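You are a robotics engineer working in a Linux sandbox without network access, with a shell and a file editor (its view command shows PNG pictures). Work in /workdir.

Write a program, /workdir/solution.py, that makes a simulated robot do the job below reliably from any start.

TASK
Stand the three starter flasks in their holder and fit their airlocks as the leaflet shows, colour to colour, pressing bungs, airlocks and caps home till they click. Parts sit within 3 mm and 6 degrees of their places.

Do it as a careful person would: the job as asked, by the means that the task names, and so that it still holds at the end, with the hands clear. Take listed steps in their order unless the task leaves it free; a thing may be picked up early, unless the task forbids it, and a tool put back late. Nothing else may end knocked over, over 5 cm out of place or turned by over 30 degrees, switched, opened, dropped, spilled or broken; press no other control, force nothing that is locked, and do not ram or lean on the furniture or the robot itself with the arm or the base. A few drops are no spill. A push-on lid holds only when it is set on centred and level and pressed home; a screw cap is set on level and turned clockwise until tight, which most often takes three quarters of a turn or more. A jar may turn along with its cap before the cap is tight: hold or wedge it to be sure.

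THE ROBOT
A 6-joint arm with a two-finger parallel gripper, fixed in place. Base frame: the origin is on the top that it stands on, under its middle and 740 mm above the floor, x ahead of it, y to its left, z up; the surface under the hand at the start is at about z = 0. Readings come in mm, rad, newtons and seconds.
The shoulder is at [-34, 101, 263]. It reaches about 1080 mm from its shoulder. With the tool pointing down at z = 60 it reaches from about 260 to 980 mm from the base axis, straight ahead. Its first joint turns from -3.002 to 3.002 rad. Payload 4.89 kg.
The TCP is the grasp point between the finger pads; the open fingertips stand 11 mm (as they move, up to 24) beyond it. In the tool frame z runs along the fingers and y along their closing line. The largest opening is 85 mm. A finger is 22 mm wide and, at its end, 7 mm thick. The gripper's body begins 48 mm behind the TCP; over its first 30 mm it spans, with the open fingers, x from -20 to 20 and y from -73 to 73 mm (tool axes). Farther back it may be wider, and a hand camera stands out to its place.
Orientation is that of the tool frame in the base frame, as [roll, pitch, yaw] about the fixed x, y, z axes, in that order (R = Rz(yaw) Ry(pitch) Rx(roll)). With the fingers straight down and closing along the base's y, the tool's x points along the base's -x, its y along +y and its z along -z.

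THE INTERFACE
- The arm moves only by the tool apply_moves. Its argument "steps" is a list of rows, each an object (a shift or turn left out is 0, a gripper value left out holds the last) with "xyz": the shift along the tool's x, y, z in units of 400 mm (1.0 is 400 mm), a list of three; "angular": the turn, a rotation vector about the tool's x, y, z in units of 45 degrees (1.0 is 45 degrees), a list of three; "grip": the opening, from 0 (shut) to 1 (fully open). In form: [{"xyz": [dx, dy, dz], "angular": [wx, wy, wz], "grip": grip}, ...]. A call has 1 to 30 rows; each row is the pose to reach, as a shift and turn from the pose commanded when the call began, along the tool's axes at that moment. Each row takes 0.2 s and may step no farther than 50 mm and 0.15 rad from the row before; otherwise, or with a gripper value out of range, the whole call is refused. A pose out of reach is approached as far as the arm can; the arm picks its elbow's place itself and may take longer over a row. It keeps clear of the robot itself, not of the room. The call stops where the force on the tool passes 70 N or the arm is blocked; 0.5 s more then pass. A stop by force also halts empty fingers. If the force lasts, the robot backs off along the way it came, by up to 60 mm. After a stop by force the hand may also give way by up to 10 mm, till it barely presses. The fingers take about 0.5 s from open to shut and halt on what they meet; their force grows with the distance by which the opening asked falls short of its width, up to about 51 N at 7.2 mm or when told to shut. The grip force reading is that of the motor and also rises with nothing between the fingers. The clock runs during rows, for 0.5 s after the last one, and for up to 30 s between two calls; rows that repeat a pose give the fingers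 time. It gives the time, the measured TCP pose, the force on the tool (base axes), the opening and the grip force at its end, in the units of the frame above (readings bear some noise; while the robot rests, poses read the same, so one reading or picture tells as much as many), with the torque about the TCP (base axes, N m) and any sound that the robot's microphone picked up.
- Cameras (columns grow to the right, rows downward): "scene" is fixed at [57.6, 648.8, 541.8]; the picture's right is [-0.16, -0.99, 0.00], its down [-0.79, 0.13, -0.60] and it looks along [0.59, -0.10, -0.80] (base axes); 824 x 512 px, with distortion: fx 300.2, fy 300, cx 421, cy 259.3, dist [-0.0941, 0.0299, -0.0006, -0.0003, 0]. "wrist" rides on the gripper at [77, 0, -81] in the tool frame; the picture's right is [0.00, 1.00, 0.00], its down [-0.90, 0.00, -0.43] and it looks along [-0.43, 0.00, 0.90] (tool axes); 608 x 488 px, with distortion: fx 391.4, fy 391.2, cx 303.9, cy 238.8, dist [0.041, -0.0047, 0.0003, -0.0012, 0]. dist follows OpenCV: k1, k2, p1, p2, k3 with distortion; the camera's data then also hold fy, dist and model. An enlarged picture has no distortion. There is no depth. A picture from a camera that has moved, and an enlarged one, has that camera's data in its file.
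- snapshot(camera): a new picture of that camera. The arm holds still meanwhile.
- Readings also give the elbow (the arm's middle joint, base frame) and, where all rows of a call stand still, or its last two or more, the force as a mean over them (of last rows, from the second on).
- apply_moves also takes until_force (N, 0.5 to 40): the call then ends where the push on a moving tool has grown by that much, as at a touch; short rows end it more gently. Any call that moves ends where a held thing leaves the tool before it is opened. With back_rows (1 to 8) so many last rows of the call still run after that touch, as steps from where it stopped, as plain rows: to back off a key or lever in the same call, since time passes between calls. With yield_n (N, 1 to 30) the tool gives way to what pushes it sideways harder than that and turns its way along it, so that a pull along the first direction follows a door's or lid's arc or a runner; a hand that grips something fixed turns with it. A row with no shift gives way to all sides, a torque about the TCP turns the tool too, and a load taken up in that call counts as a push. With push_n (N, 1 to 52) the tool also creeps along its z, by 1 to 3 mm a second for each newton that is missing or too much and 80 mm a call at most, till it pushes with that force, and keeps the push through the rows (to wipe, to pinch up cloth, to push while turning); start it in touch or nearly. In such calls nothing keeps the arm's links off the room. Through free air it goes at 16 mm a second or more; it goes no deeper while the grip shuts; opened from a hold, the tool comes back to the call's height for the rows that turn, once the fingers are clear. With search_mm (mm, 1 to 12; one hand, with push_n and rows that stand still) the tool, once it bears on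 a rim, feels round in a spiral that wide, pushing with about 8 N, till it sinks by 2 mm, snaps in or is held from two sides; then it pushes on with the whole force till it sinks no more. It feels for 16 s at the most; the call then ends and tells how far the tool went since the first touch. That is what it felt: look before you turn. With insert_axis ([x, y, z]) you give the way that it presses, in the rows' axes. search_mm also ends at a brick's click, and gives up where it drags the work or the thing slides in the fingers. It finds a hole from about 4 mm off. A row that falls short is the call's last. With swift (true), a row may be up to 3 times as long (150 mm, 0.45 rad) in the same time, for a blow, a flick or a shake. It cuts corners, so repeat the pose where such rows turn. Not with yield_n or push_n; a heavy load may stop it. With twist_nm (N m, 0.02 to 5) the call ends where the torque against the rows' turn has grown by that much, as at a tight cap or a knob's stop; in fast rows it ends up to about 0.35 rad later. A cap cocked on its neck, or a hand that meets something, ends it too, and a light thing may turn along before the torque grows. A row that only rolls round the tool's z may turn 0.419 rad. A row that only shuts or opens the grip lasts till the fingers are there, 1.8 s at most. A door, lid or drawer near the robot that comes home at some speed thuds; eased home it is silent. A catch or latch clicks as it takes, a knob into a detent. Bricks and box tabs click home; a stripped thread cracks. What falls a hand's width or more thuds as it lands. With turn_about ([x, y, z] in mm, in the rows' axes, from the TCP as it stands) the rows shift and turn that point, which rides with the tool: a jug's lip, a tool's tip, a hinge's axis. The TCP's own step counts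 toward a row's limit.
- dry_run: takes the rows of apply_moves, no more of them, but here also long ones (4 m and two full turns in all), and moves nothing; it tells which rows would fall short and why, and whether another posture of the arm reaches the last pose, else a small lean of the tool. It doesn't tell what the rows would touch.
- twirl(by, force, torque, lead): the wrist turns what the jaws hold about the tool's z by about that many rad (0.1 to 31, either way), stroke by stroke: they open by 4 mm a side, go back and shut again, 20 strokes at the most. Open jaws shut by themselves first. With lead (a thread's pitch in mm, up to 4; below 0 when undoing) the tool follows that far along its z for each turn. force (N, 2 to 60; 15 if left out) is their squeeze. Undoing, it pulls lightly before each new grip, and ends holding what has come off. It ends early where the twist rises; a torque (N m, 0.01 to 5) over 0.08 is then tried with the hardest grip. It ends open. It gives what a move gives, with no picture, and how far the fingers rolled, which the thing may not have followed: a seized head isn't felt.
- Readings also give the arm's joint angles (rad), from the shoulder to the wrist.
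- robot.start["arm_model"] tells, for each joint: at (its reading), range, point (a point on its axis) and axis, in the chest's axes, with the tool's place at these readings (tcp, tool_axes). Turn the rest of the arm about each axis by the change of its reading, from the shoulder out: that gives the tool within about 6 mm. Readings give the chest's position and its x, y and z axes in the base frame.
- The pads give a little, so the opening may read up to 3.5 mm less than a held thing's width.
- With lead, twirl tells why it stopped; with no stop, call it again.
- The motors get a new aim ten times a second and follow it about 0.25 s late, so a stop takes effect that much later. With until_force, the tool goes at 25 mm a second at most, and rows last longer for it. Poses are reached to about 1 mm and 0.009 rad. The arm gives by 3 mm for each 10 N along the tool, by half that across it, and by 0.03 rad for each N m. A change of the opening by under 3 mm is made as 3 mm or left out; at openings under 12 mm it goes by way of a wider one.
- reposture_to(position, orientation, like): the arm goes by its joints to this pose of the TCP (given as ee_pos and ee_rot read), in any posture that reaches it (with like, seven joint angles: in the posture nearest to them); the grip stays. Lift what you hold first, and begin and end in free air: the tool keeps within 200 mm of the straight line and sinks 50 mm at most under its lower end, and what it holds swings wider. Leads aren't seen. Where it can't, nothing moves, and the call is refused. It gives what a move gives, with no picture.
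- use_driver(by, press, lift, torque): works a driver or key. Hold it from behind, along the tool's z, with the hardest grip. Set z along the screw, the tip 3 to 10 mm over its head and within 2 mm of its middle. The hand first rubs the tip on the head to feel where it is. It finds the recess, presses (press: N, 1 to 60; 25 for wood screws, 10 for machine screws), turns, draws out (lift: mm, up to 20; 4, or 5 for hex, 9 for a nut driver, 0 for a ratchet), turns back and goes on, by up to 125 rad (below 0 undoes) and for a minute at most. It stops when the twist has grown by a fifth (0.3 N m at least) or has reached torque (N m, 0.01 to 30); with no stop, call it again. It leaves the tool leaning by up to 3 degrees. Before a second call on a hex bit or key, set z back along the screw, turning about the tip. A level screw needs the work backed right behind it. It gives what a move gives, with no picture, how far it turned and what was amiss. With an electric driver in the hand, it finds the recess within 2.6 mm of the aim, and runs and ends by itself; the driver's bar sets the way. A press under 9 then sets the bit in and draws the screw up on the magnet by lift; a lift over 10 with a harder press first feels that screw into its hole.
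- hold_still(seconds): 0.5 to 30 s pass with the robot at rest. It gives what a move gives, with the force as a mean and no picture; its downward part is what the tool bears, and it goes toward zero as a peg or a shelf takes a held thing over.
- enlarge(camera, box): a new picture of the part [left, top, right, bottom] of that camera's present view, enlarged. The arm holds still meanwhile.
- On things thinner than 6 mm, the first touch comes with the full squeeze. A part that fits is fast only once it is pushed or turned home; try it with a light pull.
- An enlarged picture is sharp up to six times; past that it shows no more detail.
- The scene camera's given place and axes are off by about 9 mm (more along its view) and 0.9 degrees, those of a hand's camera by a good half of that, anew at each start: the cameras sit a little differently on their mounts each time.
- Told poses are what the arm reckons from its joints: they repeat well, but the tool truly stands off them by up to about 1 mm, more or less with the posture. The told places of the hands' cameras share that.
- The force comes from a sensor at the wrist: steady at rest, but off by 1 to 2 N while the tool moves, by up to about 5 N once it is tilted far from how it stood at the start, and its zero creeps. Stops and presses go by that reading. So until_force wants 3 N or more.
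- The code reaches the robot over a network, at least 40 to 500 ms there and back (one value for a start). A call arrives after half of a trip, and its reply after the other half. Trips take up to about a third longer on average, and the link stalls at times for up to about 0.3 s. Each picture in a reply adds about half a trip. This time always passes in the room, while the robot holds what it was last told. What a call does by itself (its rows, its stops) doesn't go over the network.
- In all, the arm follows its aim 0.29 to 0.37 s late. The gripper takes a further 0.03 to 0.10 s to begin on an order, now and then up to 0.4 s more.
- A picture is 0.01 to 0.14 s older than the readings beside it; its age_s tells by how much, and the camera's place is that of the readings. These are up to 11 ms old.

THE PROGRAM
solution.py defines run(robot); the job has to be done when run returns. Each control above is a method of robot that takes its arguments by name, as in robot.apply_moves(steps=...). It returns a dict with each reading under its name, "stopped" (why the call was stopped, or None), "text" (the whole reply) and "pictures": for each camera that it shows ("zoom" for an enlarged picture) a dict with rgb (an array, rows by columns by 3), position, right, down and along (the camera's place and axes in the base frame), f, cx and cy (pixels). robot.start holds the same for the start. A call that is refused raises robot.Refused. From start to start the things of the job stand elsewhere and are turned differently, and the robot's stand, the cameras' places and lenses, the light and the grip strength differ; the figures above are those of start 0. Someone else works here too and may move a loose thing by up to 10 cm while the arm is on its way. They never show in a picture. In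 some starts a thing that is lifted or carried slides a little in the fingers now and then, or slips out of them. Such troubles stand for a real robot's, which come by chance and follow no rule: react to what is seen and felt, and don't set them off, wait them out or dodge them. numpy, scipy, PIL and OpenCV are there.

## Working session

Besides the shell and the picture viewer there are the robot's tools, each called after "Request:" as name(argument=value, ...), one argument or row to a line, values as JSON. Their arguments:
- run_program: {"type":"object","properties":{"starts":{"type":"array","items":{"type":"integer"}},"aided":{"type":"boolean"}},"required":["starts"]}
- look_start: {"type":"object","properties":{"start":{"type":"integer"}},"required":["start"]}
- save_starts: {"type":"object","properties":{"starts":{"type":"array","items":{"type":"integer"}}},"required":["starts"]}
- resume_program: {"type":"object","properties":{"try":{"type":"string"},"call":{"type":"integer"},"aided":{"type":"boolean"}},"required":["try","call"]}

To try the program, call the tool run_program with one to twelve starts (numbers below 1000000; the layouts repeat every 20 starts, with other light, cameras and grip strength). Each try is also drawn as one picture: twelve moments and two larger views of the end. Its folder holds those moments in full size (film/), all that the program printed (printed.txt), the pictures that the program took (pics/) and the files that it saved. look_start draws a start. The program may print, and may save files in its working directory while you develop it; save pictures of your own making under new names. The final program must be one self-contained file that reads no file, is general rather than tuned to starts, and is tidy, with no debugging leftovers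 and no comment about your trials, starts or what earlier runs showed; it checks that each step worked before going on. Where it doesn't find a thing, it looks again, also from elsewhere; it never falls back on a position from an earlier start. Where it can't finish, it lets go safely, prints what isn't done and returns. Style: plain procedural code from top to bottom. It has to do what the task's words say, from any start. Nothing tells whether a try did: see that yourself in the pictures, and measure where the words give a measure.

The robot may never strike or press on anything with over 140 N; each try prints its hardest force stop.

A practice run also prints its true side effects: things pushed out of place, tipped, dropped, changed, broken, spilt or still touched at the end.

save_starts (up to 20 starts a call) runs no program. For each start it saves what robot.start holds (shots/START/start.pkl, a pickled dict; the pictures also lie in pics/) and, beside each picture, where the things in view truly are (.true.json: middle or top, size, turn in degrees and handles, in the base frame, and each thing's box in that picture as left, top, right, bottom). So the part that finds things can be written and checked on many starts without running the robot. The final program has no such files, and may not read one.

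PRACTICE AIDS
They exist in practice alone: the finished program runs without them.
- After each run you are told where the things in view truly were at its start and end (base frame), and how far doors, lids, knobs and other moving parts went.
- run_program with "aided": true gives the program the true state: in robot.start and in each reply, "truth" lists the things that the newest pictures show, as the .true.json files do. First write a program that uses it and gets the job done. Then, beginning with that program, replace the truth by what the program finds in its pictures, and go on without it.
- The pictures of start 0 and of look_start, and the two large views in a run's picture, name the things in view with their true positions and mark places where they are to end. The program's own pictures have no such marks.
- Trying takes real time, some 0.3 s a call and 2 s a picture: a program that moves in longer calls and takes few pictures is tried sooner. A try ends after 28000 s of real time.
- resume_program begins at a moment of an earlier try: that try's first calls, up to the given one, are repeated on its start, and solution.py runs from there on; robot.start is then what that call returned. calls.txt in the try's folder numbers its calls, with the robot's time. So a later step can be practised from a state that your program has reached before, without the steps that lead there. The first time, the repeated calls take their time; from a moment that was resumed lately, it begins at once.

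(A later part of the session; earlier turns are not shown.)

Request:
run_program(
  starts=[1060,1061,1062,1063,1064,1065,1066,1067,1068,1069,1070,1071],
  aided=true,
)

```text
start 1060: the program ran to its end; ended at 608 s after 306 calls; force stops 0; side effects: none; picture: runs/089_start1060/film.png
truly, at the start (base frame, mm): red taped flask middle [358.0, 443.0, 70.0], turned -66.0 degrees; white airlock bell middle [355.0, 734.0, 21.0], turned -94.0 degrees; yellow taped flask middle [48.0, 235.0, 70.0], turned -85.0 degrees; white airlock bell middle [190.0, 725.0, 21.0], turned 113.0 degrees; blue taped flask middle [355.0, 239.0, 70.0], turned -109.0 degrees; white airlock bell middle [253.0, 834.0, 21.0], turned 175.0 degrees; red bung middle [307.0, 884.0, 16.0], turned -151.0 degrees; red banded airlock middle [29.0, 585.0, 17.0], turned -156.0 degrees; red dust cap middle [117.0, 711.0, 6.0], turned 88.0 degrees; yellow bung middle [126.0, 875.0, 16.0], turned -176.0 degrees; yellow banded airlock middle [68.0, 434.0, 17.0], turned -171.0 degrees; yellow dust cap middle [182.0, 780.0, 6.0], turned -75.0 degrees; blue bung middle [91.0, 615.0, 16.0], turned -131.0 degrees; blue banded airlock middle [197.0, 612.0, 25.0], turned -57.0 degrees; blue dust cap middle [193.0, 852.0, 6.0], turned 75.0 degrees
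truly, at the end (base frame, mm): red taped flask middle [193.0, 382.0, 76.0], turned -62.0 degrees; white airlock bell middle [193.0, 598.0, 185.0], turned -88.0 degrees; yellow taped flask middle [191.0, 494.0, 78.0], turned -31.0 degrees; white airlock bell middle [186.0, 503.0, 187.0], turned 111.0 degrees; blue taped flask middle [193.0, 598.0, 76.0], turned -57.0 degrees; white airlock bell middle [193.0, 383.0, 185.0], turned 157.0 degrees; red bung middle [193.0, 382.0, 142.0], turned 119.0 degrees; red banded airlock middle [193.0, 382.0, 177.0], turned 30.0 degrees; red dust cap middle [193.0, 382.0, 221.0], turned 65.0 degrees; yellow bung middle [188.0, 497.0, 144.0], turned 169.0 degrees; yellow banded airlock middle [186.0, 499.0, 179.0], turned -28.0 degrees; yellow dust cap middle [183.0, 502.0, 223.0], turned -104.0 degrees; blue bung middle [193.0, 598.0, 142.0], turned -142.0 degrees; blue banded airlock middle [193.0, 598.0, 177.0], turned -56.0 degrees; blue dust cap middle [193.0, 598.0, 221.0], turned 68.0 degrees
END red tilt 0 [6.0, 146.0] centre in holder [ 0.2 -0.2 76. ] est [-0.3 -0.4 76.2]
END yellow tilt 4 [5.0, 152.0] centre in holder [ 4.2  1.7 78. ] est [ 2.6  1.5 78. ]
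END blue tilt 0 [6.0, 146.0] centre in holder [ 0.2 -0.4 76. ] est [-0.3 -0.2 76. ]
cpu 87
All three flasks stand in the holder with their airlocks fitted.

start 1061: the program ran to its end; ended at 654 s after 323 calls; force stops 0; side effects: none; picture: runs/089_start1061/film.png
truly, at the start (base frame, mm): red taped flask middle [1093.0, -148.0, 70.0], turned -129.0 degrees; white airlock bell middle [798.0, -151.0, 21.0], turned -102.0 degrees; yellow taped flask middle [945.0, -374.0, 70.0], turned -95.0 degrees; white airlock bell middle [573.0, -144.0, 21.0], turned -166.0 degrees; blue taped flask middle [771.0, -21.0, 70.0], turned 78.0 degrees; white airlock bell middle [709.0, -391.0, 21.0], turned 94.0 degrees; red bung middle [398.0, -164.0, 16.0], turned -30.0 degrees; red banded airlock middle [497.0, -213.0, 17.0], turned 162.0 degrees; red dust cap middle [397.0, -265.0, 6.0], turned 17.0 degrees; yellow bung middle [648.0, -366.0, 16.0], turned -7.0 degrees; yellow banded airlock middle [805.0, -349.0, 22.0], turned -48.0 degrees; yellow dust cap middle [654.0, -120.0, 6.0], turned 107.0 degrees; blue bung middle [547.0, -526.0, 16.0], turned -122.0 degrees; blue banded airlock middle [521.0, -318.0, 17.0], turned 95.0 degrees; blue dust cap middle [407.0, -347.0, 6.0], turned 23.0 degrees; grain hopper middle [215.0, -322.0, 50.0], turned -90.0 degrees
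truly, at the end (base frame, mm): red taped flask middle [867.0, -256.0, 76.0], turned -80.0 degrees; white airlock bell middle [652.0, -257.0, 185.0], turned -119.0 degrees; yellow taped flask middle [757.0, -259.0, 78.0], turned 38.0 degrees; white airlock bell middle [751.0, -265.0, 187.0], turned -173.0 degrees; blue taped flask middle [652.0, -257.0, 76.0], turned 58.0 degrees; white airlock bell middle [868.0, -257.0, 185.0], turned 112.0 degrees; red bung middle [867.0, -256.0, 142.0], turned -15.0 degrees; red banded airlock middle [867.0, -256.0, 177.0], turned 101.0 degrees; red dust cap middle [867.0, -256.0, 221.0], turned 47.0 degrees; yellow bung middle [753.0, -263.0, 144.0], turned 1.0 degrees; yellow banded airlock middle [751.0, -265.0, 179.0], turned 97.0 degrees; yellow dust cap middle [749.0, -268.0, 223.0], turned 103.0 degrees; blue bung middle [652.0, -257.0, 142.0], turned -111.0 degrees; blue banded airlock middle [652.0, -257.0, 177.0], turned 137.0 degrees; blue dust cap middle [652.0, -257.0, 221.0], turned 45.0 degrees
red flask: the arm was stopped on its way (stopped in row 4: the held thing left the tool; the commanded pose is now the measured one)
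END red tilt 0 [6.0, 146.0] centre in holder [ 1.8  0.1 76. ] est [ 1.5 -2.1 74.6]
END yellow tilt 5 [5.0, 152.0] centre in holder [ 3.8  3.  78. ] est [ 4.1  0.7 77. ]
END blue tilt 0 [6.0, 146.0] centre in holder [ 0.8  0.9 76. ] est [ 1.3 -1.4 74.6]
cpu 102
All three flasks stand in the holder with their airlocks fitted.

start 1062: the program ran to its end; ended at 676 s after 384 calls; force stops 0; side effects: none; picture: runs/089_start1062/film.png
truly, at the start (base frame, mm): red taped flask middle [479.0, -273.0, 70.0], turned -174.0 degrees; white airlock bell middle [843.0, -72.0, 21.0], turned -59.0 degrees; yellow taped flask middle [281.0, -335.0, 70.0], turned 48.0 degrees; white airlock bell middle [486.0, 51.0, 21.0], turned 51.0 degrees; blue taped flask middle [125.0, -193.0, 71.0], turned 178.0 degrees; white airlock bell middle [743.0, -227.0, 21.0], turned 36.0 degrees; red bung middle [576.0, -8.0, 16.0], turned -129.0 degrees; red banded airlock middle [725.0, -70.0, 17.0], turned 72.0 degrees; red dust cap middle [812.0, -300.0, 6.0], turned 62.0 degrees; yellow bung middle [723.0, -140.0, 16.0], turned -32.0 degrees; yellow banded airlock middle [363.0, -172.0, 35.0], turned 76.0 degrees; yellow dust cap middle [723.0, 105.0, 6.0], turned -17.0 degrees; blue bung middle [612.0, -312.0, 16.0], turned -106.0 degrees; blue banded airlock middle [476.0, -24.0, 17.0], turned -6.0 degrees; blue dust cap middle [828.0, -217.0, 6.0], turned -151.0 degrees; airlock stand middle [745.0, 22.0, 18.0], turned 0.0 degrees
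truly, at the end (base frame, mm): red taped flask middle [333.0, -143.0, 76.0], turned 167.0 degrees; white airlock bell middle [843.0, -72.0, 21.0], turned -59.0 degrees; yellow taped flask middle [444.0, -142.0, 78.0], turned 82.0 degrees; white airlock bell middle [333.0, -145.0, 185.0], turned 14.0 degrees; blue taped flask middle [125.0, -193.0, 71.0], turned 178.0 degrees; white airlock bell middle [451.0, -138.0, 187.0], turned 36.0 degrees; red bung middle [333.0, -143.0, 142.0], turned 180.0 degrees; red banded airlock middle [333.0, -143.0, 177.0], turned -58.0 degrees; red dust cap middle [333.0, -143.0, 221.0], turned -44.0 degrees; yellow bung middle [449.0, -139.0, 144.0], turned -38.0 degrees; yellow banded airlock middle [451.0, -138.0, 179.0], turned 25.0 degrees; yellow dust cap middle [454.0, -136.0, 223.0], turned -144.0 degrees; blue bung middle [612.0, -312.0, 16.0], turned -106.0 degrees; blue banded airlock middle [476.0, -24.0, 17.0], turned -6.0 degrees; blue dust cap middle [828.0, -217.0, 6.0], turned -151.0 degrees
blue flask: there is no room to take it
blue flask: it was not found
blue flask: it was not found
blue flask: it was not found
blue flask: it was not found
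END red tilt 0 [6.0, 146.0] centre in holder [ 0.  -0.1 76. ] est [ 0.8  0.3 76. ]
END yellow tilt 5 [4.0, 153.0] centre in holder [ 3.   0.7 78. ] est [ 4.1  1.  78.8]
END blue tilt 0 [1.0, 141.0] centre in holder [-424.   -49.9   71. ] est [ 60.2 253.8  31.1]
cpu 124
Not done: blue flask, blue bung, blue airlock, blue bell, blue cap

start 1063: the program ran to its end; ended at 580 s after 309 calls; force stops 0; side effects: none; picture: runs/089_start1063/film.png
truly, at the start (base frame, mm): red taped flask middle [320.0, 476.0, 70.0], turned -90.0 degrees; white airlock bell middle [321.0, 753.0, 21.0], turned 43.0 degrees; yellow taped flask middle [40.0, 406.0, 70.0], turned 128.0 degrees; white airlock bell middle [93.0, 698.0, 21.0], turned 109.0 degrees; blue taped flask middle [73.0, 221.0, 70.0], turned -52.0 degrees; white airlock bell middle [340.0, 708.0, 21.0], turned -31.0 degrees; red bung middle [132.0, 807.0, 16.0], turned -111.0 degrees; red banded airlock middle [-163.0, 856.0, 17.0], turned 125.0 degrees; red dust cap middle [81.0, 532.0, 6.0], turned 19.0 degrees; yellow bung middle [235.0, 811.0, 16.0], turned 20.0 degrees; yellow banded airlock middle [-14.0, 570.0, 17.0], turned 172.0 degrees; yellow dust cap middle [366.0, 625.0, 6.0], turned 26.0 degrees; blue bung middle [147.0, 721.0, 16.0], turned -104.0 degrees; blue banded airlock middle [191.0, 610.0, 25.0], turned -94.0 degrees; blue dust cap middle [108.0, 879.0, 6.0], turned 166.0 degrees
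truly, at the end (base frame, mm): red taped flask middle [191.0, 382.0, 76.0], turned -85.0 degrees; white airlock bell middle [185.0, 502.0, 187.0], turned 49.0 degrees; yellow taped flask middle [189.0, 494.0, 78.0], turned 126.0 degrees; white airlock bell middle [192.0, 384.0, 185.0], turned 112.0 degrees; blue taped flask middle [191.0, 598.0, 76.0], turned -145.0 degrees; white airlock bell middle [192.0, 599.0, 185.0], turned -16.0 degrees; red bung middle [191.0, 382.0, 142.0], turned -135.0 degrees; red banded airlock middle [191.0, 382.0, 177.0], turned -30.0 degrees; red dust cap middle [191.0, 382.0, 221.0], turned -11.0 degrees; yellow bung middle [186.0, 498.0, 144.0], turned 13.0 degrees; yellow banded airlock middle [184.0, 500.0, 179.0], turned -32.0 degrees; yellow dust cap middle [182.0, 503.0, 223.0], turned 45.0 degrees; blue bung middle [191.0, 598.0, 142.0], turned -110.0 degrees; blue banded airlock middle [191.0, 598.0, 177.0], turned 38.0 degrees; blue dust cap middle [191.0, 598.0, 221.0], turned 163.0 degrees
END red tilt 0 [6.0, 146.0] centre in holder [-1.1  1.9 76. ] est [ 0.1 -0.  74.6]
END yellow tilt 4 [5.0, 152.0] centre in holder [ 2.9  3.6 78. ] est [ 3.8  1.6 77.2]
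END blue tilt 0 [6.0, 146.0] centre in holder [-1.1  1.3 76. ] est [ 0.   0.3 75.8]
cpu 91
All three flasks stand in the holder with their airlocks fitted.

start 1064: the program ran to its end; ended at 536 s after 324 calls; force stops 0; side effects: none; picture: runs/089_start1064/film.png
truly, at the start (base frame, mm): red taped flask middle [1006.0, -309.0, 70.0], turned -111.0 degrees; white airlock bell middle [372.0, -313.0, 21.0], turned -36.0 degrees; yellow taped flask middle [838.0, -378.0, 70.0], turned -21.0 degrees; white airlock bell middle [405.0, -500.0, 21.0], turned 10.0 degrees; blue taped flask middle [1009.0, -155.0, 70.0], turned -78.0 degrees; white airlock bell middle [573.0, -280.0, 21.0], turned -109.0 degrees; red bung middle [526.0, -82.0, 16.0], turned 104.0 degrees; red banded airlock middle [471.0, -206.0, 17.0], turned 95.0 degrees; red dust cap middle [479.0, -286.0, 6.0], turned 59.0 degrees; yellow bung middle [733.0, -380.0, 16.0], turned -132.0 degrees; yellow banded airlock middle [659.0, -248.0, 25.0], turned -127.0 degrees; yellow dust cap middle [635.0, -88.0, 6.0], turned 29.0 degrees; blue bung middle [724.0, -70.0, 16.0], turned -85.0 degrees; blue banded airlock middle [448.0, -367.0, 17.0], turned -107.0 degrees; blue dust cap middle [391.0, -573.0, 6.0], turned 86.0 degrees
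truly, at the end (base frame, mm): red taped flask middle [869.0, -255.0, 76.0], turned -54.0 degrees; white airlock bell middle [752.0, -265.0, 187.0], turned -4.0 degrees; yellow taped flask middle [757.0, -259.0, 78.0], turned -31.0 degrees; white airlock bell middle [869.0, -255.0, 185.0], turned 53.0 degrees; blue taped flask middle [651.0, -257.0, 76.0], turned 167.0 degrees; white airlock bell middle [652.0, -257.0, 185.0], turned -101.0 degrees; red bung middle [869.0, -255.0, 142.0], turned 102.0 degrees; red banded airlock middle [869.0, -255.0, 177.0], turned 116.0 degrees; red dust cap middle [869.0, -255.0, 221.0], turned 64.0 degrees; yellow bung middle [753.0, -263.0, 144.0], turned -122.0 degrees; yellow banded airlock middle [751.0, -265.0, 179.0], turned 128.0 degrees; yellow dust cap middle [749.0, -267.0, 223.0], turned 22.0 degrees; blue bung middle [651.0, -257.0, 142.0], turned -98.0 degrees; blue banded airlock middle [651.0, -257.0, 177.0], turned 165.0 degrees; blue dust cap middle [651.0, -257.0, 221.0], turned 106.0 degrees
red cap: it slipped from the fingers
END red tilt 0 [6.0, 146.0] centre in holder [-2.2 -2.2 76. ] est [-0.8 -2.1 75.5]
END yellow tilt 4 [5.0, 152.0] centre in holder [ 1.8  1.8 78. ] est [ 3.4  1.8 78.5]
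END blue tilt 0 [6.0, 146.0] centre in holder [-0.2 -0.2 76. ] est [ 0.6 -0.2 75. ]
cpu 93
All three flasks stand in the holder with their airlocks fitted.

start 1065: the program ran to its end; ended at 538 s after 314 calls; force stops 0; side effects: none; picture: runs/089_start1065/film.png
truly, at the start (base frame, mm): red taped flask middle [297.0, 402.0, 70.0], turned -56.0 degrees; white airlock bell middle [-8.0, 566.0, 21.0], turned -46.0 degrees; yellow taped flask middle [118.0, 262.0, 70.0], turned -157.0 degrees; white airlock bell middle [65.0, 748.0, 21.0], turned 70.0 degrees; blue taped flask middle [-8.0, 421.0, 70.0], turned 117.0 degrees; white airlock bell middle [302.0, 834.0, 21.0], turned -63.0 degrees; red bung middle [29.0, 681.0, 16.0], turned -51.0 degrees; red banded airlock middle [-194.0, 830.0, 17.0], turned 83.0 degrees; red dust cap middle [82.0, 860.0, 6.0], turned 173.0 degrees; yellow bung middle [186.0, 769.0, 16.0], turned 157.0 degrees; yellow banded airlock middle [-87.0, 781.0, 17.0], turned -169.0 degrees; yellow dust cap middle [-49.0, 683.0, 6.0], turned 126.0 degrees; blue bung middle [223.0, 917.0, 16.0], turned 133.0 degrees; blue banded airlock middle [123.0, 881.0, 17.0], turned -139.0 degrees; blue dust cap middle [276.0, 711.0, 6.0], turned 80.0 degrees
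truly, at the end (base frame, mm): red taped flask middle [143.0, 433.0, 76.0], turned -43.0 degrees; white airlock bell middle [143.0, 434.0, 185.0], turned -67.0 degrees; yellow taped flask middle [142.0, 544.0, 79.0], turned 103.0 degrees; white airlock bell middle [139.0, 552.0, 187.0], turned 41.0 degrees; blue taped flask middle [142.0, 648.0, 76.0], turned 99.0 degrees; white airlock bell middle [144.0, 649.0, 185.0], turned -64.0 degrees; red bung middle [143.0, 433.0, 142.0], turned -73.0 degrees; red banded airlock middle [143.0, 433.0, 177.0], turned 44.0 degrees; red dust cap middle [143.0, 433.0, 221.0], turned -179.0 degrees; yellow bung middle [140.0, 549.0, 144.0], turned 158.0 degrees; yellow banded airlock middle [139.0, 552.0, 179.0], turned -11.0 degrees; yellow dust cap middle [137.0, 555.0, 223.0], turned 134.0 degrees; blue bung middle [142.0, 648.0, 142.0], turned -159.0 degrees; blue banded airlock middle [142.0, 648.0, 177.0], turned -3.0 degrees; blue dust cap middle [142.0, 648.0, 221.0], turned 87.0 degrees
END red tilt 0 [6.0, 146.0] centre in holder [ 0.4  1.1 76. ] est [ 2.1  0.2 75.9]
END yellow tilt 5 [5.0, 152.0] centre in holder [ 3.4  2.1 79. ] est [ 5.1  0.1 78.3]
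END blue tilt 0 [6.0, 146.0] centre in holder [-0.6  2.  76. ] est [ 1.4  0.7 75.7]
cpu 78
All three flasks stand in the holder with their airlocks fitted.

start 1066: the program ran to its end; ended at 546 s after 333 calls; force stops 0; side effects: none; picture: runs/089_start1066/film.png
truly, at the start (base frame, mm): red taped flask middle [333.0, 206.0, 70.0], turned 11.0 degrees; white airlock bell middle [-22.0, 423.0, 21.0], turned -48.0 degrees; yellow taped flask middle [24.0, 334.0, 70.0], turned 62.0 degrees; white airlock bell middle [192.0, 873.0, 21.0], turned 149.0 degrees; blue taped flask middle [287.0, 358.0, 70.0], turned -100.0 degrees; white airlock bell middle [35.0, 720.0, 21.0], turned 130.0 degrees; red bung middle [204.0, 798.0, 16.0], turned -149.0 degrees; red banded airlock middle [125.0, 655.0, 26.0], turned -53.0 degrees; red dust cap middle [293.0, 503.0, 6.0], turned -152.0 degrees; yellow bung middle [327.0, 653.0, 16.0], turned 158.0 degrees; yellow banded airlock middle [30.0, 650.0, 17.0], turned 78.0 degrees; yellow dust cap middle [7.0, 558.0, 6.0], turned 113.0 degrees; blue bung middle [90.0, 796.0, 16.0], turned 156.0 degrees; blue banded airlock middle [-49.0, 657.0, 17.0], turned -154.0 degrees; blue dust cap middle [-98.0, 870.0, 6.0], turned 167.0 degrees; airlock leaflet middle [-193.0, 525.0, 133.0], turned 90.0 degrees
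truly, at the end (base frame, mm): red taped flask middle [143.0, 433.0, 76.0], turned -15.0 degrees; white airlock bell middle [138.0, 551.0, 187.0], turned -58.0 degrees; yellow taped flask middle [142.0, 544.0, 78.0], turned 104.0 degrees; white airlock bell middle [143.0, 649.0, 185.0], turned 154.0 degrees; blue taped flask middle [142.0, 648.0, 76.0], turned -77.0 degrees; white airlock bell middle [144.0, 432.0, 185.0], turned 126.0 degrees; red bung middle [143.0, 433.0, 142.0], turned -157.0 degrees; red banded airlock middle [143.0, 433.0, 177.0], turned 4.0 degrees; red dust cap middle [143.0, 433.0, 221.0], turned -137.0 degrees; yellow bung middle [139.0, 548.0, 144.0], turned 170.0 degrees; yellow banded airlock middle [138.0, 550.0, 179.0], turned -126.0 degrees; yellow dust cap middle [136.0, 553.0, 223.0], turned 119.0 degrees; blue bung middle [142.0, 648.0, 142.0], turned 150.0 degrees; blue banded airlock middle [142.0, 648.0, 177.0], turned -18.0 degrees; blue dust cap middle [142.0, 648.0, 221.0], turned 144.0 degrees
blue cap: it did not go in
END red tilt 0 [6.0, 146.0] centre in holder [ 1.1  0.9 76. ] est [ 0.3  0.5 76.1]
END yellow tilt 4 [5.0, 152.0] centre in holder [ 4.1  1.9 78. ] est [ 3.9  1.1 78.5]
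END blue tilt 0 [6.0, 146.0] centre in holder [ 0.1  1.9 76. ] est [ 0.4  1.3 75.9]
cpu 107
All three flasks stand in the holder with their airlocks fitted.

start 1067: the program ran to its end; ended at 498 s after 300 calls; force stops 0; side effects: none; picture: runs/089_start1067/film.png
truly, at the start (base frame, mm): red taped flask middle [281.0, 426.0, 70.0], turned 117.0 degrees; white airlock bell middle [317.0, 689.0, 21.0], turned -64.0 degrees; yellow taped flask middle [107.0, 292.0, 70.0], turned 91.0 degrees; white airlock bell middle [211.0, 817.0, 21.0], turned -80.0 degrees; blue taped flask middle [-5.0, 458.0, 70.0], turned 36.0 degrees; white airlock bell middle [-199.0, 721.0, 21.0], turned 72.0 degrees; red bung middle [230.0, 573.0, 17.0], turned -34.0 degrees; red banded airlock middle [292.0, 773.0, 17.0], turned 173.0 degrees; red dust cap middle [-3.0, 696.0, 6.0], turned 165.0 degrees; yellow bung middle [25.0, 980.0, 16.0], turned -142.0 degrees; yellow banded airlock middle [-118.0, 904.0, 17.0], turned 152.0 degrees; yellow dust cap middle [109.0, 761.0, 6.0], turned -109.0 degrees; blue bung middle [95.0, 886.0, 16.0], turned 71.0 degrees; blue banded airlock middle [18.0, 599.0, 17.0], turned -93.0 degrees; blue dust cap middle [116.0, 964.0, 6.0], turned -55.0 degrees; airlock leaflet middle [-182.0, 436.0, 133.0], turned 90.0 degrees
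truly, at the end (base frame, mm): red taped flask middle [142.0, 432.0, 76.0], turned 129.0 degrees; white airlock bell middle [142.0, 648.0, 185.0], turned -52.0 degrees; yellow taped flask middle [142.0, 544.0, 79.0], turned 15.0 degrees; white airlock bell middle [143.0, 432.0, 185.0], turned -78.0 degrees; blue taped flask middle [143.0, 648.0, 76.0], turned 32.0 degrees; white airlock bell middle [136.0, 551.0, 187.0], turned 66.0 degrees; red bung middle [142.0, 432.0, 142.0], turned -4.0 degrees; red banded airlock middle [142.0, 432.0, 177.0], turned -36.0 degrees; red dust cap middle [142.0, 432.0, 221.0], turned 142.0 degrees; yellow bung middle [138.0, 548.0, 144.0], turned -79.0 degrees; yellow banded airlock middle [137.0, 550.0, 179.0], turned 9.0 degrees; yellow dust cap middle [134.0, 553.0, 223.0], turned -124.0 degrees; blue bung middle [143.0, 648.0, 142.0], turned 68.0 degrees; blue banded airlock middle [143.0, 648.0, 177.0], turned 164.0 degrees; blue dust cap middle [143.0, 648.0, 221.0], turned 20.0 degrees
END red tilt 0 [6.0, 146.0] centre in holder [-0.6  1.2 76. ] est [ 0.2 -0.3 75.9]
END yellow tilt 5 [4.0, 153.0] centre in holder [ 3.4  1.3 79. ] est [ 4.3  0.4 78.5]
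END blue tilt 0 [6.0, 146.0] centre in holder [-0.6  0.4 76. ] est [ 0.3 -0.2 76.6]
cpu 84
All three flasks stand in the holder with their airlocks fitted.

start 1068: the program ran to its end; ended at 483 s after 295 calls; force stops 0; side effects: none; picture: runs/089_start1068/film.png
truly, at the start (base frame, mm): red taped flask middle [380.0, 250.0, 70.0], turned 128.0 degrees; white airlock bell middle [459.0, 624.0, 21.0], turned -138.0 degrees; yellow taped flask middle [367.0, 503.0, 70.0], turned -70.0 degrees; white airlock bell middle [254.0, 796.0, 21.0], turned -71.0 degrees; blue taped flask middle [162.0, 291.0, 70.0], turned 110.0 degrees; white airlock bell middle [156.0, 526.0, 21.0], turned -86.0 degrees; red bung middle [140.0, 661.0, 16.0], turned 129.0 degrees; red banded airlock middle [-9.0, 883.0, 17.0], turned 166.0 degrees; red dust cap middle [62.0, 650.0, 6.0], turned 88.0 degrees; yellow banded airlock middle [161.0, 779.0, 17.0], turned 161.0 degrees; yellow dust cap middle [413.0, 823.0, 6.0], turned -69.0 degrees; blue bung middle [83.0, 494.0, 16.0], turned -35.0 degrees; blue banded airlock middle [422.0, 728.0, 17.0], turned -93.0 degrees; blue dust cap middle [376.0, 642.0, 6.0], turned 82.0 degrees; airlock leaflet middle [-80.0, 572.0, 133.0], turned 89.0 degrees
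truly, at the end (base frame, mm): red taped flask middle [244.0, 433.0, 76.0], turned 156.0 degrees; white airlock bell middle [246.0, 649.0, 185.0], turned -119.0 degrees; yellow taped flask middle [241.0, 544.0, 78.0], turned -54.0 degrees; white airlock bell middle [235.0, 552.0, 187.0], turned -86.0 degrees; blue taped flask middle [244.0, 648.0, 76.0], turned 32.0 degrees; white airlock bell middle [243.0, 433.0, 185.0], turned -146.0 degrees; red bung middle [244.0, 433.0, 142.0], turned 108.0 degrees; red banded airlock middle [244.0, 433.0, 177.0], turned 37.0 degrees; red dust cap middle [244.0, 433.0, 221.0], turned 57.0 degrees; yellow bung middle [238.0, 548.0, 144.0], turned 119.0 degrees; yellow banded airlock middle [237.0, 550.0, 179.0], turned -21.0 degrees; yellow dust cap middle [235.0, 552.0, 223.0], turned -69.0 degrees; blue bung middle [244.0, 648.0, 142.0], turned -42.0 degrees; blue banded airlock middle [244.0, 648.0, 177.0], turned 4.0 degrees; blue dust cap middle [244.0, 648.0, 221.0], turned 90.0 degrees
END red tilt 0 [6.0, 146.0] centre in holder [ 0.8 -0.7 76. ] est [ 1.4 -2.4 75.7]
END yellow tilt 4 [5.0, 152.0] centre in holder [ 3.8  2.5 78. ] est [ 4.4 -0.  78.1]
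END blue tilt 0 [6.0, 146.0] centre in holder [-0.2 -0.3 76. ] est [ 0.5 -1.5 75.8]
cpu 76
All three flasks stand in the holder with their airlocks fitted.

start 1069: the program ran to its end; ended at 542 s after 318 calls; force stops 0; side effects: none; picture: runs/089_start1069/film.png
truly, at the start (base frame, mm): red taped flask middle [904.0, -85.0, 70.0], turned -175.0 degrees; white airlock bell middle [525.0, -476.0, 21.0], turned -167.0 degrees; yellow taped flask middle [1037.0, -117.0, 70.0], turned 100.0 degrees; white airlock bell middle [748.0, -169.0, 21.0], turned -38.0 degrees; blue taped flask middle [1069.0, -354.0, 70.0], turned -149.0 degrees; white airlock bell middle [501.0, -253.0, 21.0], turned -67.0 degrees; red bung middle [653.0, -303.0, 16.0], turned 33.0 degrees; red banded airlock middle [484.0, -562.0, 17.0], turned -3.0 degrees; red dust cap middle [665.0, -598.0, 6.0], turned -126.0 degrees; yellow bung middle [699.0, -95.0, 16.0], turned 103.0 degrees; yellow banded airlock middle [717.0, -383.0, 17.0], turned -153.0 degrees; yellow dust cap middle [847.0, -357.0, 6.0], turned 3.0 degrees; blue bung middle [552.0, -53.0, 16.0], turned -100.0 degrees; blue banded airlock middle [924.0, -418.0, 17.0], turned 167.0 degrees; blue dust cap middle [555.0, -344.0, 6.0], turned 172.0 degrees
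truly, at the end (base frame, mm): red taped flask middle [967.0, -255.0, 76.0], turned -170.0 degrees; white airlock bell middle [752.0, -259.0, 185.0], turned -134.0 degrees; yellow taped flask middle [857.0, -259.0, 78.0], turned 149.0 degrees; white airlock bell middle [851.0, -265.0, 187.0], turned -55.0 degrees; blue taped flask middle [751.0, -258.0, 76.0], turned -54.0 degrees; white airlock bell middle [967.0, -257.0, 185.0], turned -21.0 degrees; red bung middle [967.0, -255.0, 142.0], turned -60.0 degrees; red banded airlock middle [967.0, -255.0, 177.0], turned 133.0 degrees; red dust cap middle [967.0, -255.0, 221.0], turned -111.0 degrees; yellow bung middle [853.0, -263.0, 144.0], turned 84.0 degrees; yellow banded airlock middle [851.0, -265.0, 179.0], turned 114.0 degrees; yellow dust cap middle [849.0, -267.0, 223.0], turned 22.0 degrees; blue bung middle [751.0, -258.0, 142.0], turned -107.0 degrees; blue banded airlock middle [751.0, -258.0, 177.0], turned 130.0 degrees; blue dust cap middle [751.0, -258.0, 221.0], turned -173.0 degrees
red cap: it did not go in
END red tilt 0 [6.0, 146.0] centre in holder [-0.7 -1.1 76. ] est [ 0.4 -2.6 75.4]
END yellow tilt 4 [5.0, 152.0] centre in holder [ 1.3  2.9 78. ] est [ 2.7  1.4 76.9]
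END blue tilt 0 [6.0, 146.0] centre in holder [-0.7  1.9 76. ] est [-0.1  0.2 74.5]
cpu 90
All three flasks stand in the holder with their airlocks fitted.

start 1070: the program ran to its end; ended at 571 s after 325 calls; force stops 0; side effects: none; picture: runs/089_start1070/film.png
truly, at the start (base frame, mm): red taped flask middle [304.0, 443.0, 70.0], turned 93.0 degrees; white airlock bell middle [-56.0, 524.0, 21.0], turned 15.0 degrees; yellow taped flask middle [12.0, 327.0, 70.0], turned -66.0 degrees; white airlock bell middle [258.0, 526.0, 21.0], turned 175.0 degrees; blue taped flask middle [134.0, 177.0, 70.0], turned -128.0 degrees; white airlock bell middle [202.0, 786.0, 21.0], turned 157.0 degrees; red bung middle [105.0, 769.0, 16.0], turned -169.0 degrees; red banded airlock middle [-27.0, 973.0, 17.0], turned 84.0 degrees; red dust cap middle [-21.0, 625.0, 6.0], turned -84.0 degrees; yellow bung middle [313.0, 661.0, 16.0], turned -79.0 degrees; yellow banded airlock middle [2.0, 537.0, 17.0], turned -3.0 degrees; yellow dust cap middle [408.0, 827.0, 6.0], turned -82.0 degrees; blue bung middle [64.0, 659.0, 16.0], turned 140.0 degrees; blue banded airlock middle [308.0, 764.0, 17.0], turned -62.0 degrees; blue dust cap middle [234.0, 907.0, 6.0], turned 92.0 degrees; airlock leaflet middle [-191.0, 473.0, 133.0], turned 88.0 degrees
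truly, at the end (base frame, mm): red taped flask middle [144.0, 432.0, 76.0], turned 104.0 degrees; white airlock bell middle [144.0, 432.0, 185.0], turned -16.0 degrees; yellow taped flask middle [142.0, 544.0, 78.0], turned -166.0 degrees; white airlock bell middle [143.0, 650.0, 185.0], turned -175.0 degrees; blue taped flask middle [142.0, 648.0, 76.0], turned -56.0 degrees; white airlock bell middle [140.0, 552.0, 187.0], turned 163.0 degrees; red bung middle [144.0, 432.0, 142.0], turned 175.0 degrees; red banded airlock middle [144.0, 432.0, 177.0], turned -7.0 degrees; red dust cap middle [144.0, 432.0, 221.0], turned -129.0 degrees; yellow bung middle [140.0, 549.0, 144.0], turned -68.0 degrees; yellow banded airlock middle [139.0, 551.0, 179.0], turned 7.0 degrees; yellow dust cap middle [137.0, 554.0, 223.0], turned -68.0 degrees; blue bung middle [142.0, 648.0, 142.0], turned 131.0 degrees; blue banded airlock middle [142.0, 648.0, 177.0], turned 12.0 degrees; blue dust cap middle [142.0, 648.0, 221.0], turned 137.0 degrees; airlock leaflet middle [-191.0, 473.0, 133.0], turned 88.0 degrees
END red tilt 0 [6.0, 146.0] centre in holder [-0.6 -1.3 76. ] est [ 0.3  0.2 76. ]
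END yellow tilt 4 [5.0, 152.0] centre in holder [ 3.4  0.6 78. ] est [ 4.4  1.1 78.4]
END blue tilt 0 [6.0, 146.0] centre in holder [-0.6  0.5 76. ] est [-0.1  1.1 75.7]
cpu 86
All three flasks stand in the holder with their airlocks fitted.

start 1071: the program ran to its end; ended at 617 s after 351 calls; force stops 0; side effects: none; picture: runs/089_start1071/film.png
truly, at the start (base frame, mm): red taped flask middle [346.0, 290.0, 70.0], turned 133.0 degrees; white airlock bell middle [424.0, 857.0, 21.0], turned -48.0 degrees; yellow taped flask middle [209.0, 281.0, 70.0], turned -107.0 degrees; white airlock bell middle [358.0, 523.0, 21.0], turned 24.0 degrees; blue taped flask middle [91.0, 414.0, 70.0], turned -64.0 degrees; white airlock bell middle [147.0, 758.0, 21.0], turned 144.0 degrees; red bung middle [275.0, 769.0, 16.0], turned 56.0 degrees; red banded airlock middle [299.0, 847.0, 17.0], turned 89.0 degrees; red dust cap middle [491.0, 767.0, 6.0], turned -154.0 degrees; yellow bung middle [128.0, 697.0, 16.0], turned -120.0 degrees; yellow banded airlock middle [242.0, 538.0, 26.0], turned -23.0 degrees; yellow dust cap middle [194.0, 846.0, 6.0], turned -81.0 degrees; blue bung middle [263.0, 942.0, 16.0], turned 147.0 degrees; blue banded airlock middle [167.0, 626.0, 24.0], turned 104.0 degrees; blue dust cap middle [407.0, 655.0, 6.0], turned -141.0 degrees; airlock leaflet middle [-86.0, 542.0, 133.0], turned 88.0 degrees
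truly, at the end (base frame, mm): red taped flask middle [242.0, 432.0, 76.0], turned 152.0 degrees; white airlock bell middle [238.0, 551.0, 187.0], turned 12.0 degrees; yellow taped flask middle [242.0, 544.0, 78.0], turned -31.0 degrees; white airlock bell middle [242.0, 649.0, 185.0], turned 39.0 degrees; blue taped flask middle [243.0, 649.0, 76.0], turned -77.0 degrees; white airlock bell middle [242.0, 434.0, 185.0], turned 149.0 degrees; red bung middle [242.0, 432.0, 142.0], turned 39.0 degrees; red banded airlock middle [242.0, 432.0, 177.0], turned 32.0 degrees; red dust cap middle [242.0, 432.0, 221.0], turned -154.0 degrees; yellow bung middle [240.0, 549.0, 144.0], turned -130.0 degrees; yellow banded airlock middle [238.0, 551.0, 179.0], turned -160.0 degrees; yellow dust cap middle [237.0, 554.0, 223.0], turned -66.0 degrees; blue bung middle [243.0, 649.0, 142.0], turned -134.0 degrees; blue banded airlock middle [243.0, 649.0, 177.0], turned 6.0 degrees; blue dust cap middle [243.0, 649.0, 221.0], turned -127.0 degrees
END red tilt 0 [6.0, 146.0] centre in holder [-0.2  1.  76. ] est [-0.7  0.4 76.2]
END yellow tilt 4 [4.0, 153.0] centre in holder [ 3.8  1.4 78. ] est [ 3.6  0.1 79.1]
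END blue tilt 0 [6.0, 146.0] centre in holder [ 0.8  0.8 76. ] est [-0.   0.5 76.1]
cpu 101
All three flasks stand in the holder with their airlocks fitted.
```

```bash
cd /workdir; for r in 1066 1069; do echo == $r; grep -n -B17 -A16 "RECOVER" runs/089_start$r/full.txt | cut -c1-250 | sed 's/ T \[[^]]*\]//; s/stopped in row.*/STOP/; s/{.until_force.: /{/' | grep -v "^[0-9]*-  plan" ; done
```

```text
== 1066
322-    270 t462.2 n1  p [-98.  869.1  23.2] off [2.2 0.4 0.9] F [-1.2 -0.7  0. ] w 40.1  
323-    271 t463.5 n3  p [-98.1 869.4  69.5] off [2.1 0.7 1.2] F [ 0.1 -0.4 -0.6] w 40.1 h [-98.2 869.4  46.3]  
324-    272 t466.1 n9  p [144.7 648.1 283.7] off [ 1.8 -1.  -0.4] F [-1.1 -0.5  0.3] w 40.1 h [144.6 648.  260.5]  
325-  load 273: shift [-0.4 -0.  -0.2] turn [-0.  -0.1 -0. ] [blue cap est [144.5 648.1 266.7] tilt 0.3 err [ 0.5  0.1 -0.3] true tilt 0 z [261.0, 273.0]] [blue airlock est [142.6 648.4 176.9] tilt 0.1 err [-0.4 -0.6 -0.1] true tilt 0 z [130.0, 224.0
326-    274 t467.7 n2  p [142.9 648.6 252.5] off [ 2.1 -0.7  0.2] F [ 0.2  0.2 -0.7] w 40.1 h [142.6 648.8 229.5]  
327-    275 t469.6 n4 {5} p [142.7 649.  246.1] off [0. 0. 0.] F [ 0.4 -0.2 -0.5] w 40.1 h [142.4 649.2 223.1]  STOP
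328-    276 t471.1 n3 {5} p [142.9 647.7 246.2] off [0. 0. 0.] F [-0.4  0.3 -0.1] w 40.1 h [142.5 648.1 223.2]  STOP
329-    277 t472.6 n3 {5} p [144.3 647.6 247.6] off [0. 0. 0.] F [-0.2  0.   1.1] w 40.1 h [143.8 647.7 224.6]  STOP
330-    278 t474.1 n3 {5} p [141.5 648.3 247.2] off [0. 0. 0.] F [ 0.4  0.5 -0.8] w 40.1 h [141.2 648.5 224.2]  STOP
331-    279 t475.6 n3 {5} p [143.3 648.6 245.9] off [0. 0. 0.] F [-1.1 -0.2 -0.8] w 40.1 h [143.  648.8 222.9]  STOP
332-    280 t477.1 n3 {5} p [141.9 649.4 246.5] off [0. 0. 0.] F [-1.4 -1.1  0.4] w 40.1 h [141.7 649.5 223.5]  STOP
333-    281 t478.6 n3 {5} p [142.7 647.7 246.8] off [0. 0. 0.] F [-0.9  0.3  0.4] w 40.1 h [142.4 647.9 223.8]  STOP
334-    282 t480.1 n3 {5} p [140.9 648.8 246.9] off [0. 0. 0.] F [-0.3 -0.3 -0.3] w 40.1 h [140.6 649.  223.9]  STOP
335-    283 t481.6 n3 {5} p [142.8 646.3 247.2] off [0. 0. 0.] F [-0.7  0.2  0.3] w 40.1 h [142.2 646.5 224.2]  STOP
336-    284 t483.1 n3 {5} p [146.3 647.1 247.5] off [0. 0. 0.] F [-0.5 -0.2  0.4] w 40.1 h [146.  647.3 224.5]  STOP
337-    285 t484.6 n3 {5} p [143.6 646.3 247.3] off [0. 0. 0.] F [-0.3  0.1  0.3] w 40.1 h [143.3 646.5 224.3]  STOP
338-    286 t486.2 n3 {5} p [144.7 648.6 247.3] off [0. 0. 0.] F [-0.6  0.1  0.6] w 40.1 h [144.4 648.8 224.3]  STOP
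339:  RECOVER blue cap 286 [144.7 648.6 247.3] 40.1
340-    287 t487.5 n3  p [145.1 648.7 293.1] off [ 0.5  0.  -0.2] F [-0.5  0.1 -0.7] w 40.1 h [144.8 648.9 270.1]  
341-== fit blue cap blue call 287 t 487.5 cpu 103
342-    288 t488.4 n1  p [142.5 648.2 283.2] off [-0.2  0.1 -0.7] F [-0.2  0.1 -0.1] w 40.1 h [142.2 648.4 260.2]  
343-  load 289: shift [ 0.1 -0.  -0.4] turn [-0.  -0.1 -0. ] [blue cap est [142.6 647.8 266.6] tilt 0.2 err [ 0.6 -0.2  0.6] true tilt 0 z [260.0, 273.0]] [blue airlock est [142.6 648.1 176.9] tilt 0.1 err [-0.4 -0.9 -0.1] true tilt 0 z [130.0, 224.0
344-    290 t490.0 n2  p [142.8 648.5 252. ] off [ 0.2  0.2 -0.3] F [-1.3  0.4 -0.5] w 40.1 h [142.6 648.6 229.3]  
345-    291 t492.1 n4 {5} p [142.7 647.8 238.6] off [0. 0. 0.] F [-0.7  0.2 -0.8] w 40.1 h [142.5 647.9 215.9] snap STOP
346-    292 t493.0 n1  p [142.7 647.9 238.6] off [0.  0.1 0. ] F [-0.8 -0.1 -1.7] w 40.1 h [142.5 648.  215.9]  
347-    293 t494.1 n1  p [142.9 647.8 239.4] off [0.2 0.  0.8] F [-0.2  0.3  0.3] w 59.5  
348-    294 t495.8 n5  p [142.8 647.6 309.4] off [ 0.2 -0.1  0.8] F [-0.8  0.3 -0.6] w 59.5  
349-  done clicked [blue cap est [142.2 648.1 220.9] tilt 0.1 err [ 0.2  0.1 -0.1] true tilt 0 z [215.0, 227.0]]
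351-== fit yellow cap yellow call 295 t 495.8 cpu 105
353-    296 t499.6 n8  p [-21.7 569.5  91.3] off [-0.4 -0.3  1.1] F [ 0.8 -0.6 -0.1] w 59.5  
354-  look 297: moved 0 [yellow cap est [  6.7 557.6   6. ] tilt 0.0 err [-0.3 -0.4 -0. ] true tilt 0 z [0.0, 12.0]]
355-    298 t501.0 n2  p [ -9.1 564.7  58.6] off [-0.3 -0.3  1.5] F [ 0.3 -0.1 -0.1] w 59.5  
== 1069
301-    250 t442.7 n1  p [ 659.4 -598.1   26.4] off [ 0.3 -0.5  0.6] F [ 0.1 -0.7  2. ] w 40.0  
302-    251 t444.0 n3  p [ 659.3 -597.9   72.4] off [ 0.2 -0.3  0.6] F [ 0.7 -0.4  1.4] w 40.0 h [ 662.9 -597.4   46. ]  
303-    252 t449.3 n21  p [ 963.9 -256.1  285.7] off [ 1.1 -0.3 -1. ] F [ 0.4 -0.3  1.6] w 40.0 h [ 967.3 -255.3  259.3]  
304-  load 253: shift [0.8 0.  1.9] turn [ 0. -0. -0.] [red cap est [ 967.  -254.9  263.3] tilt 0.4 err [-2.  -0.9 -1.7] true tilt 0 z [259.0, 271.0]] [red airlock est [ 965.6 -254.9  176.3] tilt 0.1 err [-2.4  0.1 -0.7] true tilt 0 z [130.0, 224.0]]
305-    254 t450.9 n2  p [ 962.8 -256.5  256.5] off [ 1.4 -0.6 -1.3] F [ 0.7 -0.8  2.1] w 40.0 h [ 967.7 -255.3  228.6]  
306-    255 t452.9 n4 {5} p [ 961.6 -256.6  249.2] off [0. 0. 0.] F [ 0.  -0.7  2.4] w 40.0 h [ 966.8 -255.4  221.4]  STOP
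307-    256 t454.5 n3 {5} p [ 960.6 -255.9  250.2] off [0. 0. 0.] F [ 0.9 -0.7  2.4] w 40.0 h [ 965.3 -254.4  222.3]  STOP
308-    257 t456.1 n3 {5} p [ 959.8 -256.4  250.5] off [0. 0. 0.] F [-0.7 -0.6  2.6] w 40.0 h [ 964.6 -255.1  222.6]  STOP
309-    258 t457.6 n3 {5} p [ 961.4 -255.6  250.5] off [0. 0. 0.] F [-0.3 -0.2  3.2] w 40.0 h [ 966.3 -254.4  222.6]  STOP
310-    259 t459.3 n3 {5} p [ 960.7 -257.1  250.1] off [0. 0. 0.] F [ 1.1 -0.9  3.1] w 40.0 h [ 965.7 -255.8  222.3]  STOP
311-    260 t460.9 n3 {5} p [ 962.5 -255.9  249.8] off [0. 0. 0.] F [ 0.3 -0.6  2.1] w 40.0 h [ 967.4 -254.8  221.9]  STOP
312-    261 t462.4 n3 {5} p [ 959.2 -256.5  249.9] off [0. 0. 0.] F [ 1.5 -0.5  2.7] w 40.0 h [ 964.  -255.2  222. ]  STOP
313-    262 t464.0 n3 {5} p [ 962.  -254.8  250.5] off [0. 0. 0.] F [-0.2 -0.7  2.2] w 40.0 h [ 966.8 -253.5  222.6]  STOP
314-    263 t465.6 n3 {5} p [ 959.  -257.   250.4] off [0. 0. 0.] F [-0.2 -0.8  3. ] w 40.0 h [ 964.  -255.6  222.6]  STOP
315-    264 t467.3 n3 {5} p [ 963.6 -256.1  249.7] off [0. 0. 0.] F [-0.2 -0.9  1.5] w 40.0 h [ 968.4 -254.9  221.8]  STOP
316-    265 t468.9 n3 {5} p [ 958.3 -256.3  249.9] off [0. 0. 0.] F [ 0.5 -0.8  1.2] w 40.0 h [ 963.2 -255.   222. ]  STOP
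317-    266 t470.5 n3 {5} p [ 963.2 -255.4  250.2] off [0. 0. 0.] F [-0.2 -0.5  2.6] w 40.0 h [ 968.1 -254.1  222.3]  STOP
318:  RECOVER red cap 266 [ 963.2 -255.4  250.2] 40.0
319-    267 t471.8 n3  p [ 962.6 -254.5  295.9] off [-0.6  0.9 -0.3] F [ 0.3 -0.8  1.3] w 40.0 h [ 967.5 -253.2  268. ]  
320-== fit red cap red call 267 t 471.8 cpu 86
321-    268 t473.0 n1  p [ 960.4 -256.1  288.2] off [-0.7  0.7  0. ] F [-0.1 -0.7  1.6] w 40.0 h [ 965.3 -254.1  260.4]  
322-  load 269: shift [-0.3  0.   0.2] turn [-0.  -0.3 -0. ] [red cap est [ 963.4 -254.7  266.2] tilt 0.3 err [-1.6 -0.7 -1.8] true tilt 1 z [262.0, 274.0]] [red airlock est [ 965.4 -255.7  176.3] tilt 0.2 err [-1.6 -0.7 -0.7] true tilt 0 z [130.0, 2
323-    270 t474.5 n2  p [ 962.4 -257.1  256.3] off [-0.8  0.8 -0. ] F [ 0.5 -1.   1.4] w 40.0 h [ 967.  -255.3  228.1]  
324-    271 t476.7 n4 {5} p [ 962.1 -257.7  242.8] off [0. 0. 0.] F [ 0.2 -0.9  3.1] w 40.0 h [ 966.8 -255.8  214.6]  STOP
325-    272 t477.7 n1  p [ 962.1 -257.7  242.7] off [-0.3 -0.2  2.1] F [ 0.1 -0.5  5.7] w 40.0 h [ 966.8 -255.9  214.5]  
326-    273 t478.6 n1  p [ 962.2 -257.9  242.6] off [-0.9 -0.8  6.1] F [-0.5  0.1 12. ] w 40.0 h [ 967.  -256.   214.5]  
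327-    274 t479.6 n1  p [ 962.5 -257.7  242.5] off [-1.3 -1.2 10.6] F [-1.5 -1.3 19.4] w 40.0 h [ 967.4 -255.9  214.4]  
328-    275 t480.6 n1  p [ 962.8 -257.5  242.3] off [-1.4 -1.3 15. ] F [-2.4 -1.2 25.2] w 40.0 h [ 967.8 -255.7  214.2]  
329-    276 t481.5 n1  p [ 962.5 -257.4  241.5] off [-2.1 -1.6 19.4] F [-5.5 -0.5 31.7] w 40.0 h [ 967.6 -255.6  213.4] snap 
330-    277 t482.4 n1  p [ 962.  -257.7  241.6] off [-0.5 -0.3  0.1] F [ 1.4 -0.2  2.6] w 40.0 h [ 966.8 -255.8  213.5]  
331-    278 t483.6 n1  p [ 961.4 -256.9  241.4] off [-1.1  0.5 -0.1] F [ 0.4 -1.2  1.6] w 59.6  
332-    279 t485.3 n5  p [ 935.6 -268.5  305.7] off [-1.  -0.3  0.1] F [ 0.3 -0.4  1.3] w 59.6  
333-  done clicked [red cap est [ 966.  -255.6  220.4] tilt 0.2 err [-1.  -0.6 -0.6] true tilt 0 z [215.0, 227.0]]
```

```bash
cd /workdir; grep -v '^    ' runs/089_start1062/full.txt | cut -c1-200 | head -40
```

```text
survey [ 441.  -142.7   -0. ] [ 0.7 -5.9  2.1] [-0.1  0.1 -0.3] ['leaflet', 'stand'] lost ['blue flask']
  plan: none for red flask
  SEARCH blue flask 32
  plan: none for red flask
  plan yellow airlock: lean -120 lowest 58 cost 25+10 open 51.5 away [18.3  5.3 67.4]
== aside yellow airlock yellow call 50 t 111.7 cpu 62
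  plan yellow airlock: lean -120 lowest 58 cost 25+10 open 51.5 away [18.3  5.3 67.4]
  look 52: moved 0 [yellow airlock est [ 363.2 -171.1   36.6] tilt 108.4 err [0.2 0.9 1.6] true tilt 106 z [3.0, 68.0]]
  load 58: shift [0.1 0.4 0.5] turn [ 0.1  0.2 -0.2] [yellow airlock est [ 541.9 -382.1   62.4] tilt 89.7 err [ 0.9 -0.1  1.4] true tilt 88 z [41.0, 81.0]]
  look 63: moved 99 [yellow airlock est [ 544.3 -376.9   17. ] tilt 90.0 err [-1.7 -3.9 -0. ] true tilt 90 z [-7.0, 42.0]]
  done [yellow airlock est [ 544.3 -376.9   17. ] tilt 90.0 err [-1.7 -3.9 -0. ] true tilt 90 z [-7.0, 42.0]]
  plan red flask: lean 15 lowest 113 cost 4+5 open 53 away [ 4.7 17.5 67.6]
  plan: none for blue flask
  plan: none for blue flask
  plan red bung: lean -0 lowest 22 cost 0+0 open 56 away [-0. -0. 70.]
== aside red bung red call 63 t 140.7 cpu 67
  plan red bung: lean -0 lowest 22 cost 0+0 open 56 away [-0. -0. 70.]
  look 65: moved 0 [red bung est [576.4  -8.9  16. ] tilt 0.0 err [ 0.4 -0.9  0. ] true tilt 0 z [0.0, 32.0]]
  load 71: shift [ 0.4 -0.1 -1.1] turn [ 0.  -0.2  0. ] [red bung est [ 400.9 -383.1   63.2] tilt 0.5 err [-1.1 -0.1  1.2] true tilt 0 z [46.0, 78.0]]
  look 76: moved 0 [red bung est [ 402.9 -382.6   16. ] tilt 0.0 err [-0.1  0.4 -0. ] true tilt 0 z [0.0, 32.0]]
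  done [red bung est [ 402.9 -382.6   16. ] tilt 0.0 err [-0.1  0.4 -0. ] true tilt 0 z [0.0, 32.0]]
  plan red flask: lean 15 lowest 113 cost 4+5 open 53 away [-14.4 -11.   67.6]
  plan: none for blue flask
  plan: none for blue flask
  plan bell: lean -0 lowest 33 cost 0+0 open 39.5 away [-0. -0. 70.]
== aside bell red call 76 t 167.2 cpu 70
  plan bell: lean -0 lowest 33 cost 0+0 open 39.5 away [-0. -0. 70.]
  look 78: moved 0 [bell est [486.1  50.6  21. ] tilt 0.0 err [ 0.1 -0.4  0. ] true tilt 0 z [0.0, 42.0]]
  load 84: shift [-0.5 -0.  -0.7] turn [-0.1 -0.   0. ] [bell est [520.   37.7  68.4] tilt 0.2 err [-0.  -0.3  0.4] true tilt 0 z [47.0, 89.0]]
  look 89: moved 0 [bell est [521.6  37.6  21. ] tilt 0.0 err [ 0.6 -0.4 -0. ] true tilt 0 z [0.0, 42.0]]
  done [bell est [521.9  37.7  21. ] tilt 0.0 err [ 0.9 -0.3 -0. ] true tilt 0 z [0.0, 42.0]]
  plan red flask: lean -15 lowest 113 cost 4+5 open 53 away [15.7  9.1 67.6]
  plan: none for blue flask
  plan: none for blue flask
  plan bell: lean -0 lowest 33 cost 0+0 open 39.5 away [-0. -0. 70.]
== aside bell red call 91 t 192.2 cpu 74
  plan bell: lean -0 lowest 33 cost 0+0 open 39.5 away [-0. -0. 70.]
  look 93: moved 0 [bell est [521.4  37.3  21. ] tilt 0.0 err [ 0.4 -0.7 -0. ] true tilt 0 z [0.0, 42.0]]
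  load 99: shift [-0.2  0.  -0.5] turn [-0.1 -0.   0. ] [bell est [520.8  37.4  67.5] tilt 0.4 err [-0.2 -0.6  0.5] true tilt 1 z [46.0, 88.0]]
  look 104: moved 0 [bell est [520.8  37.9  21. ] tilt 0.0 err [-0.2 -0.1 -0. ] true tilt 0 z [0.0, 42.0]]
```

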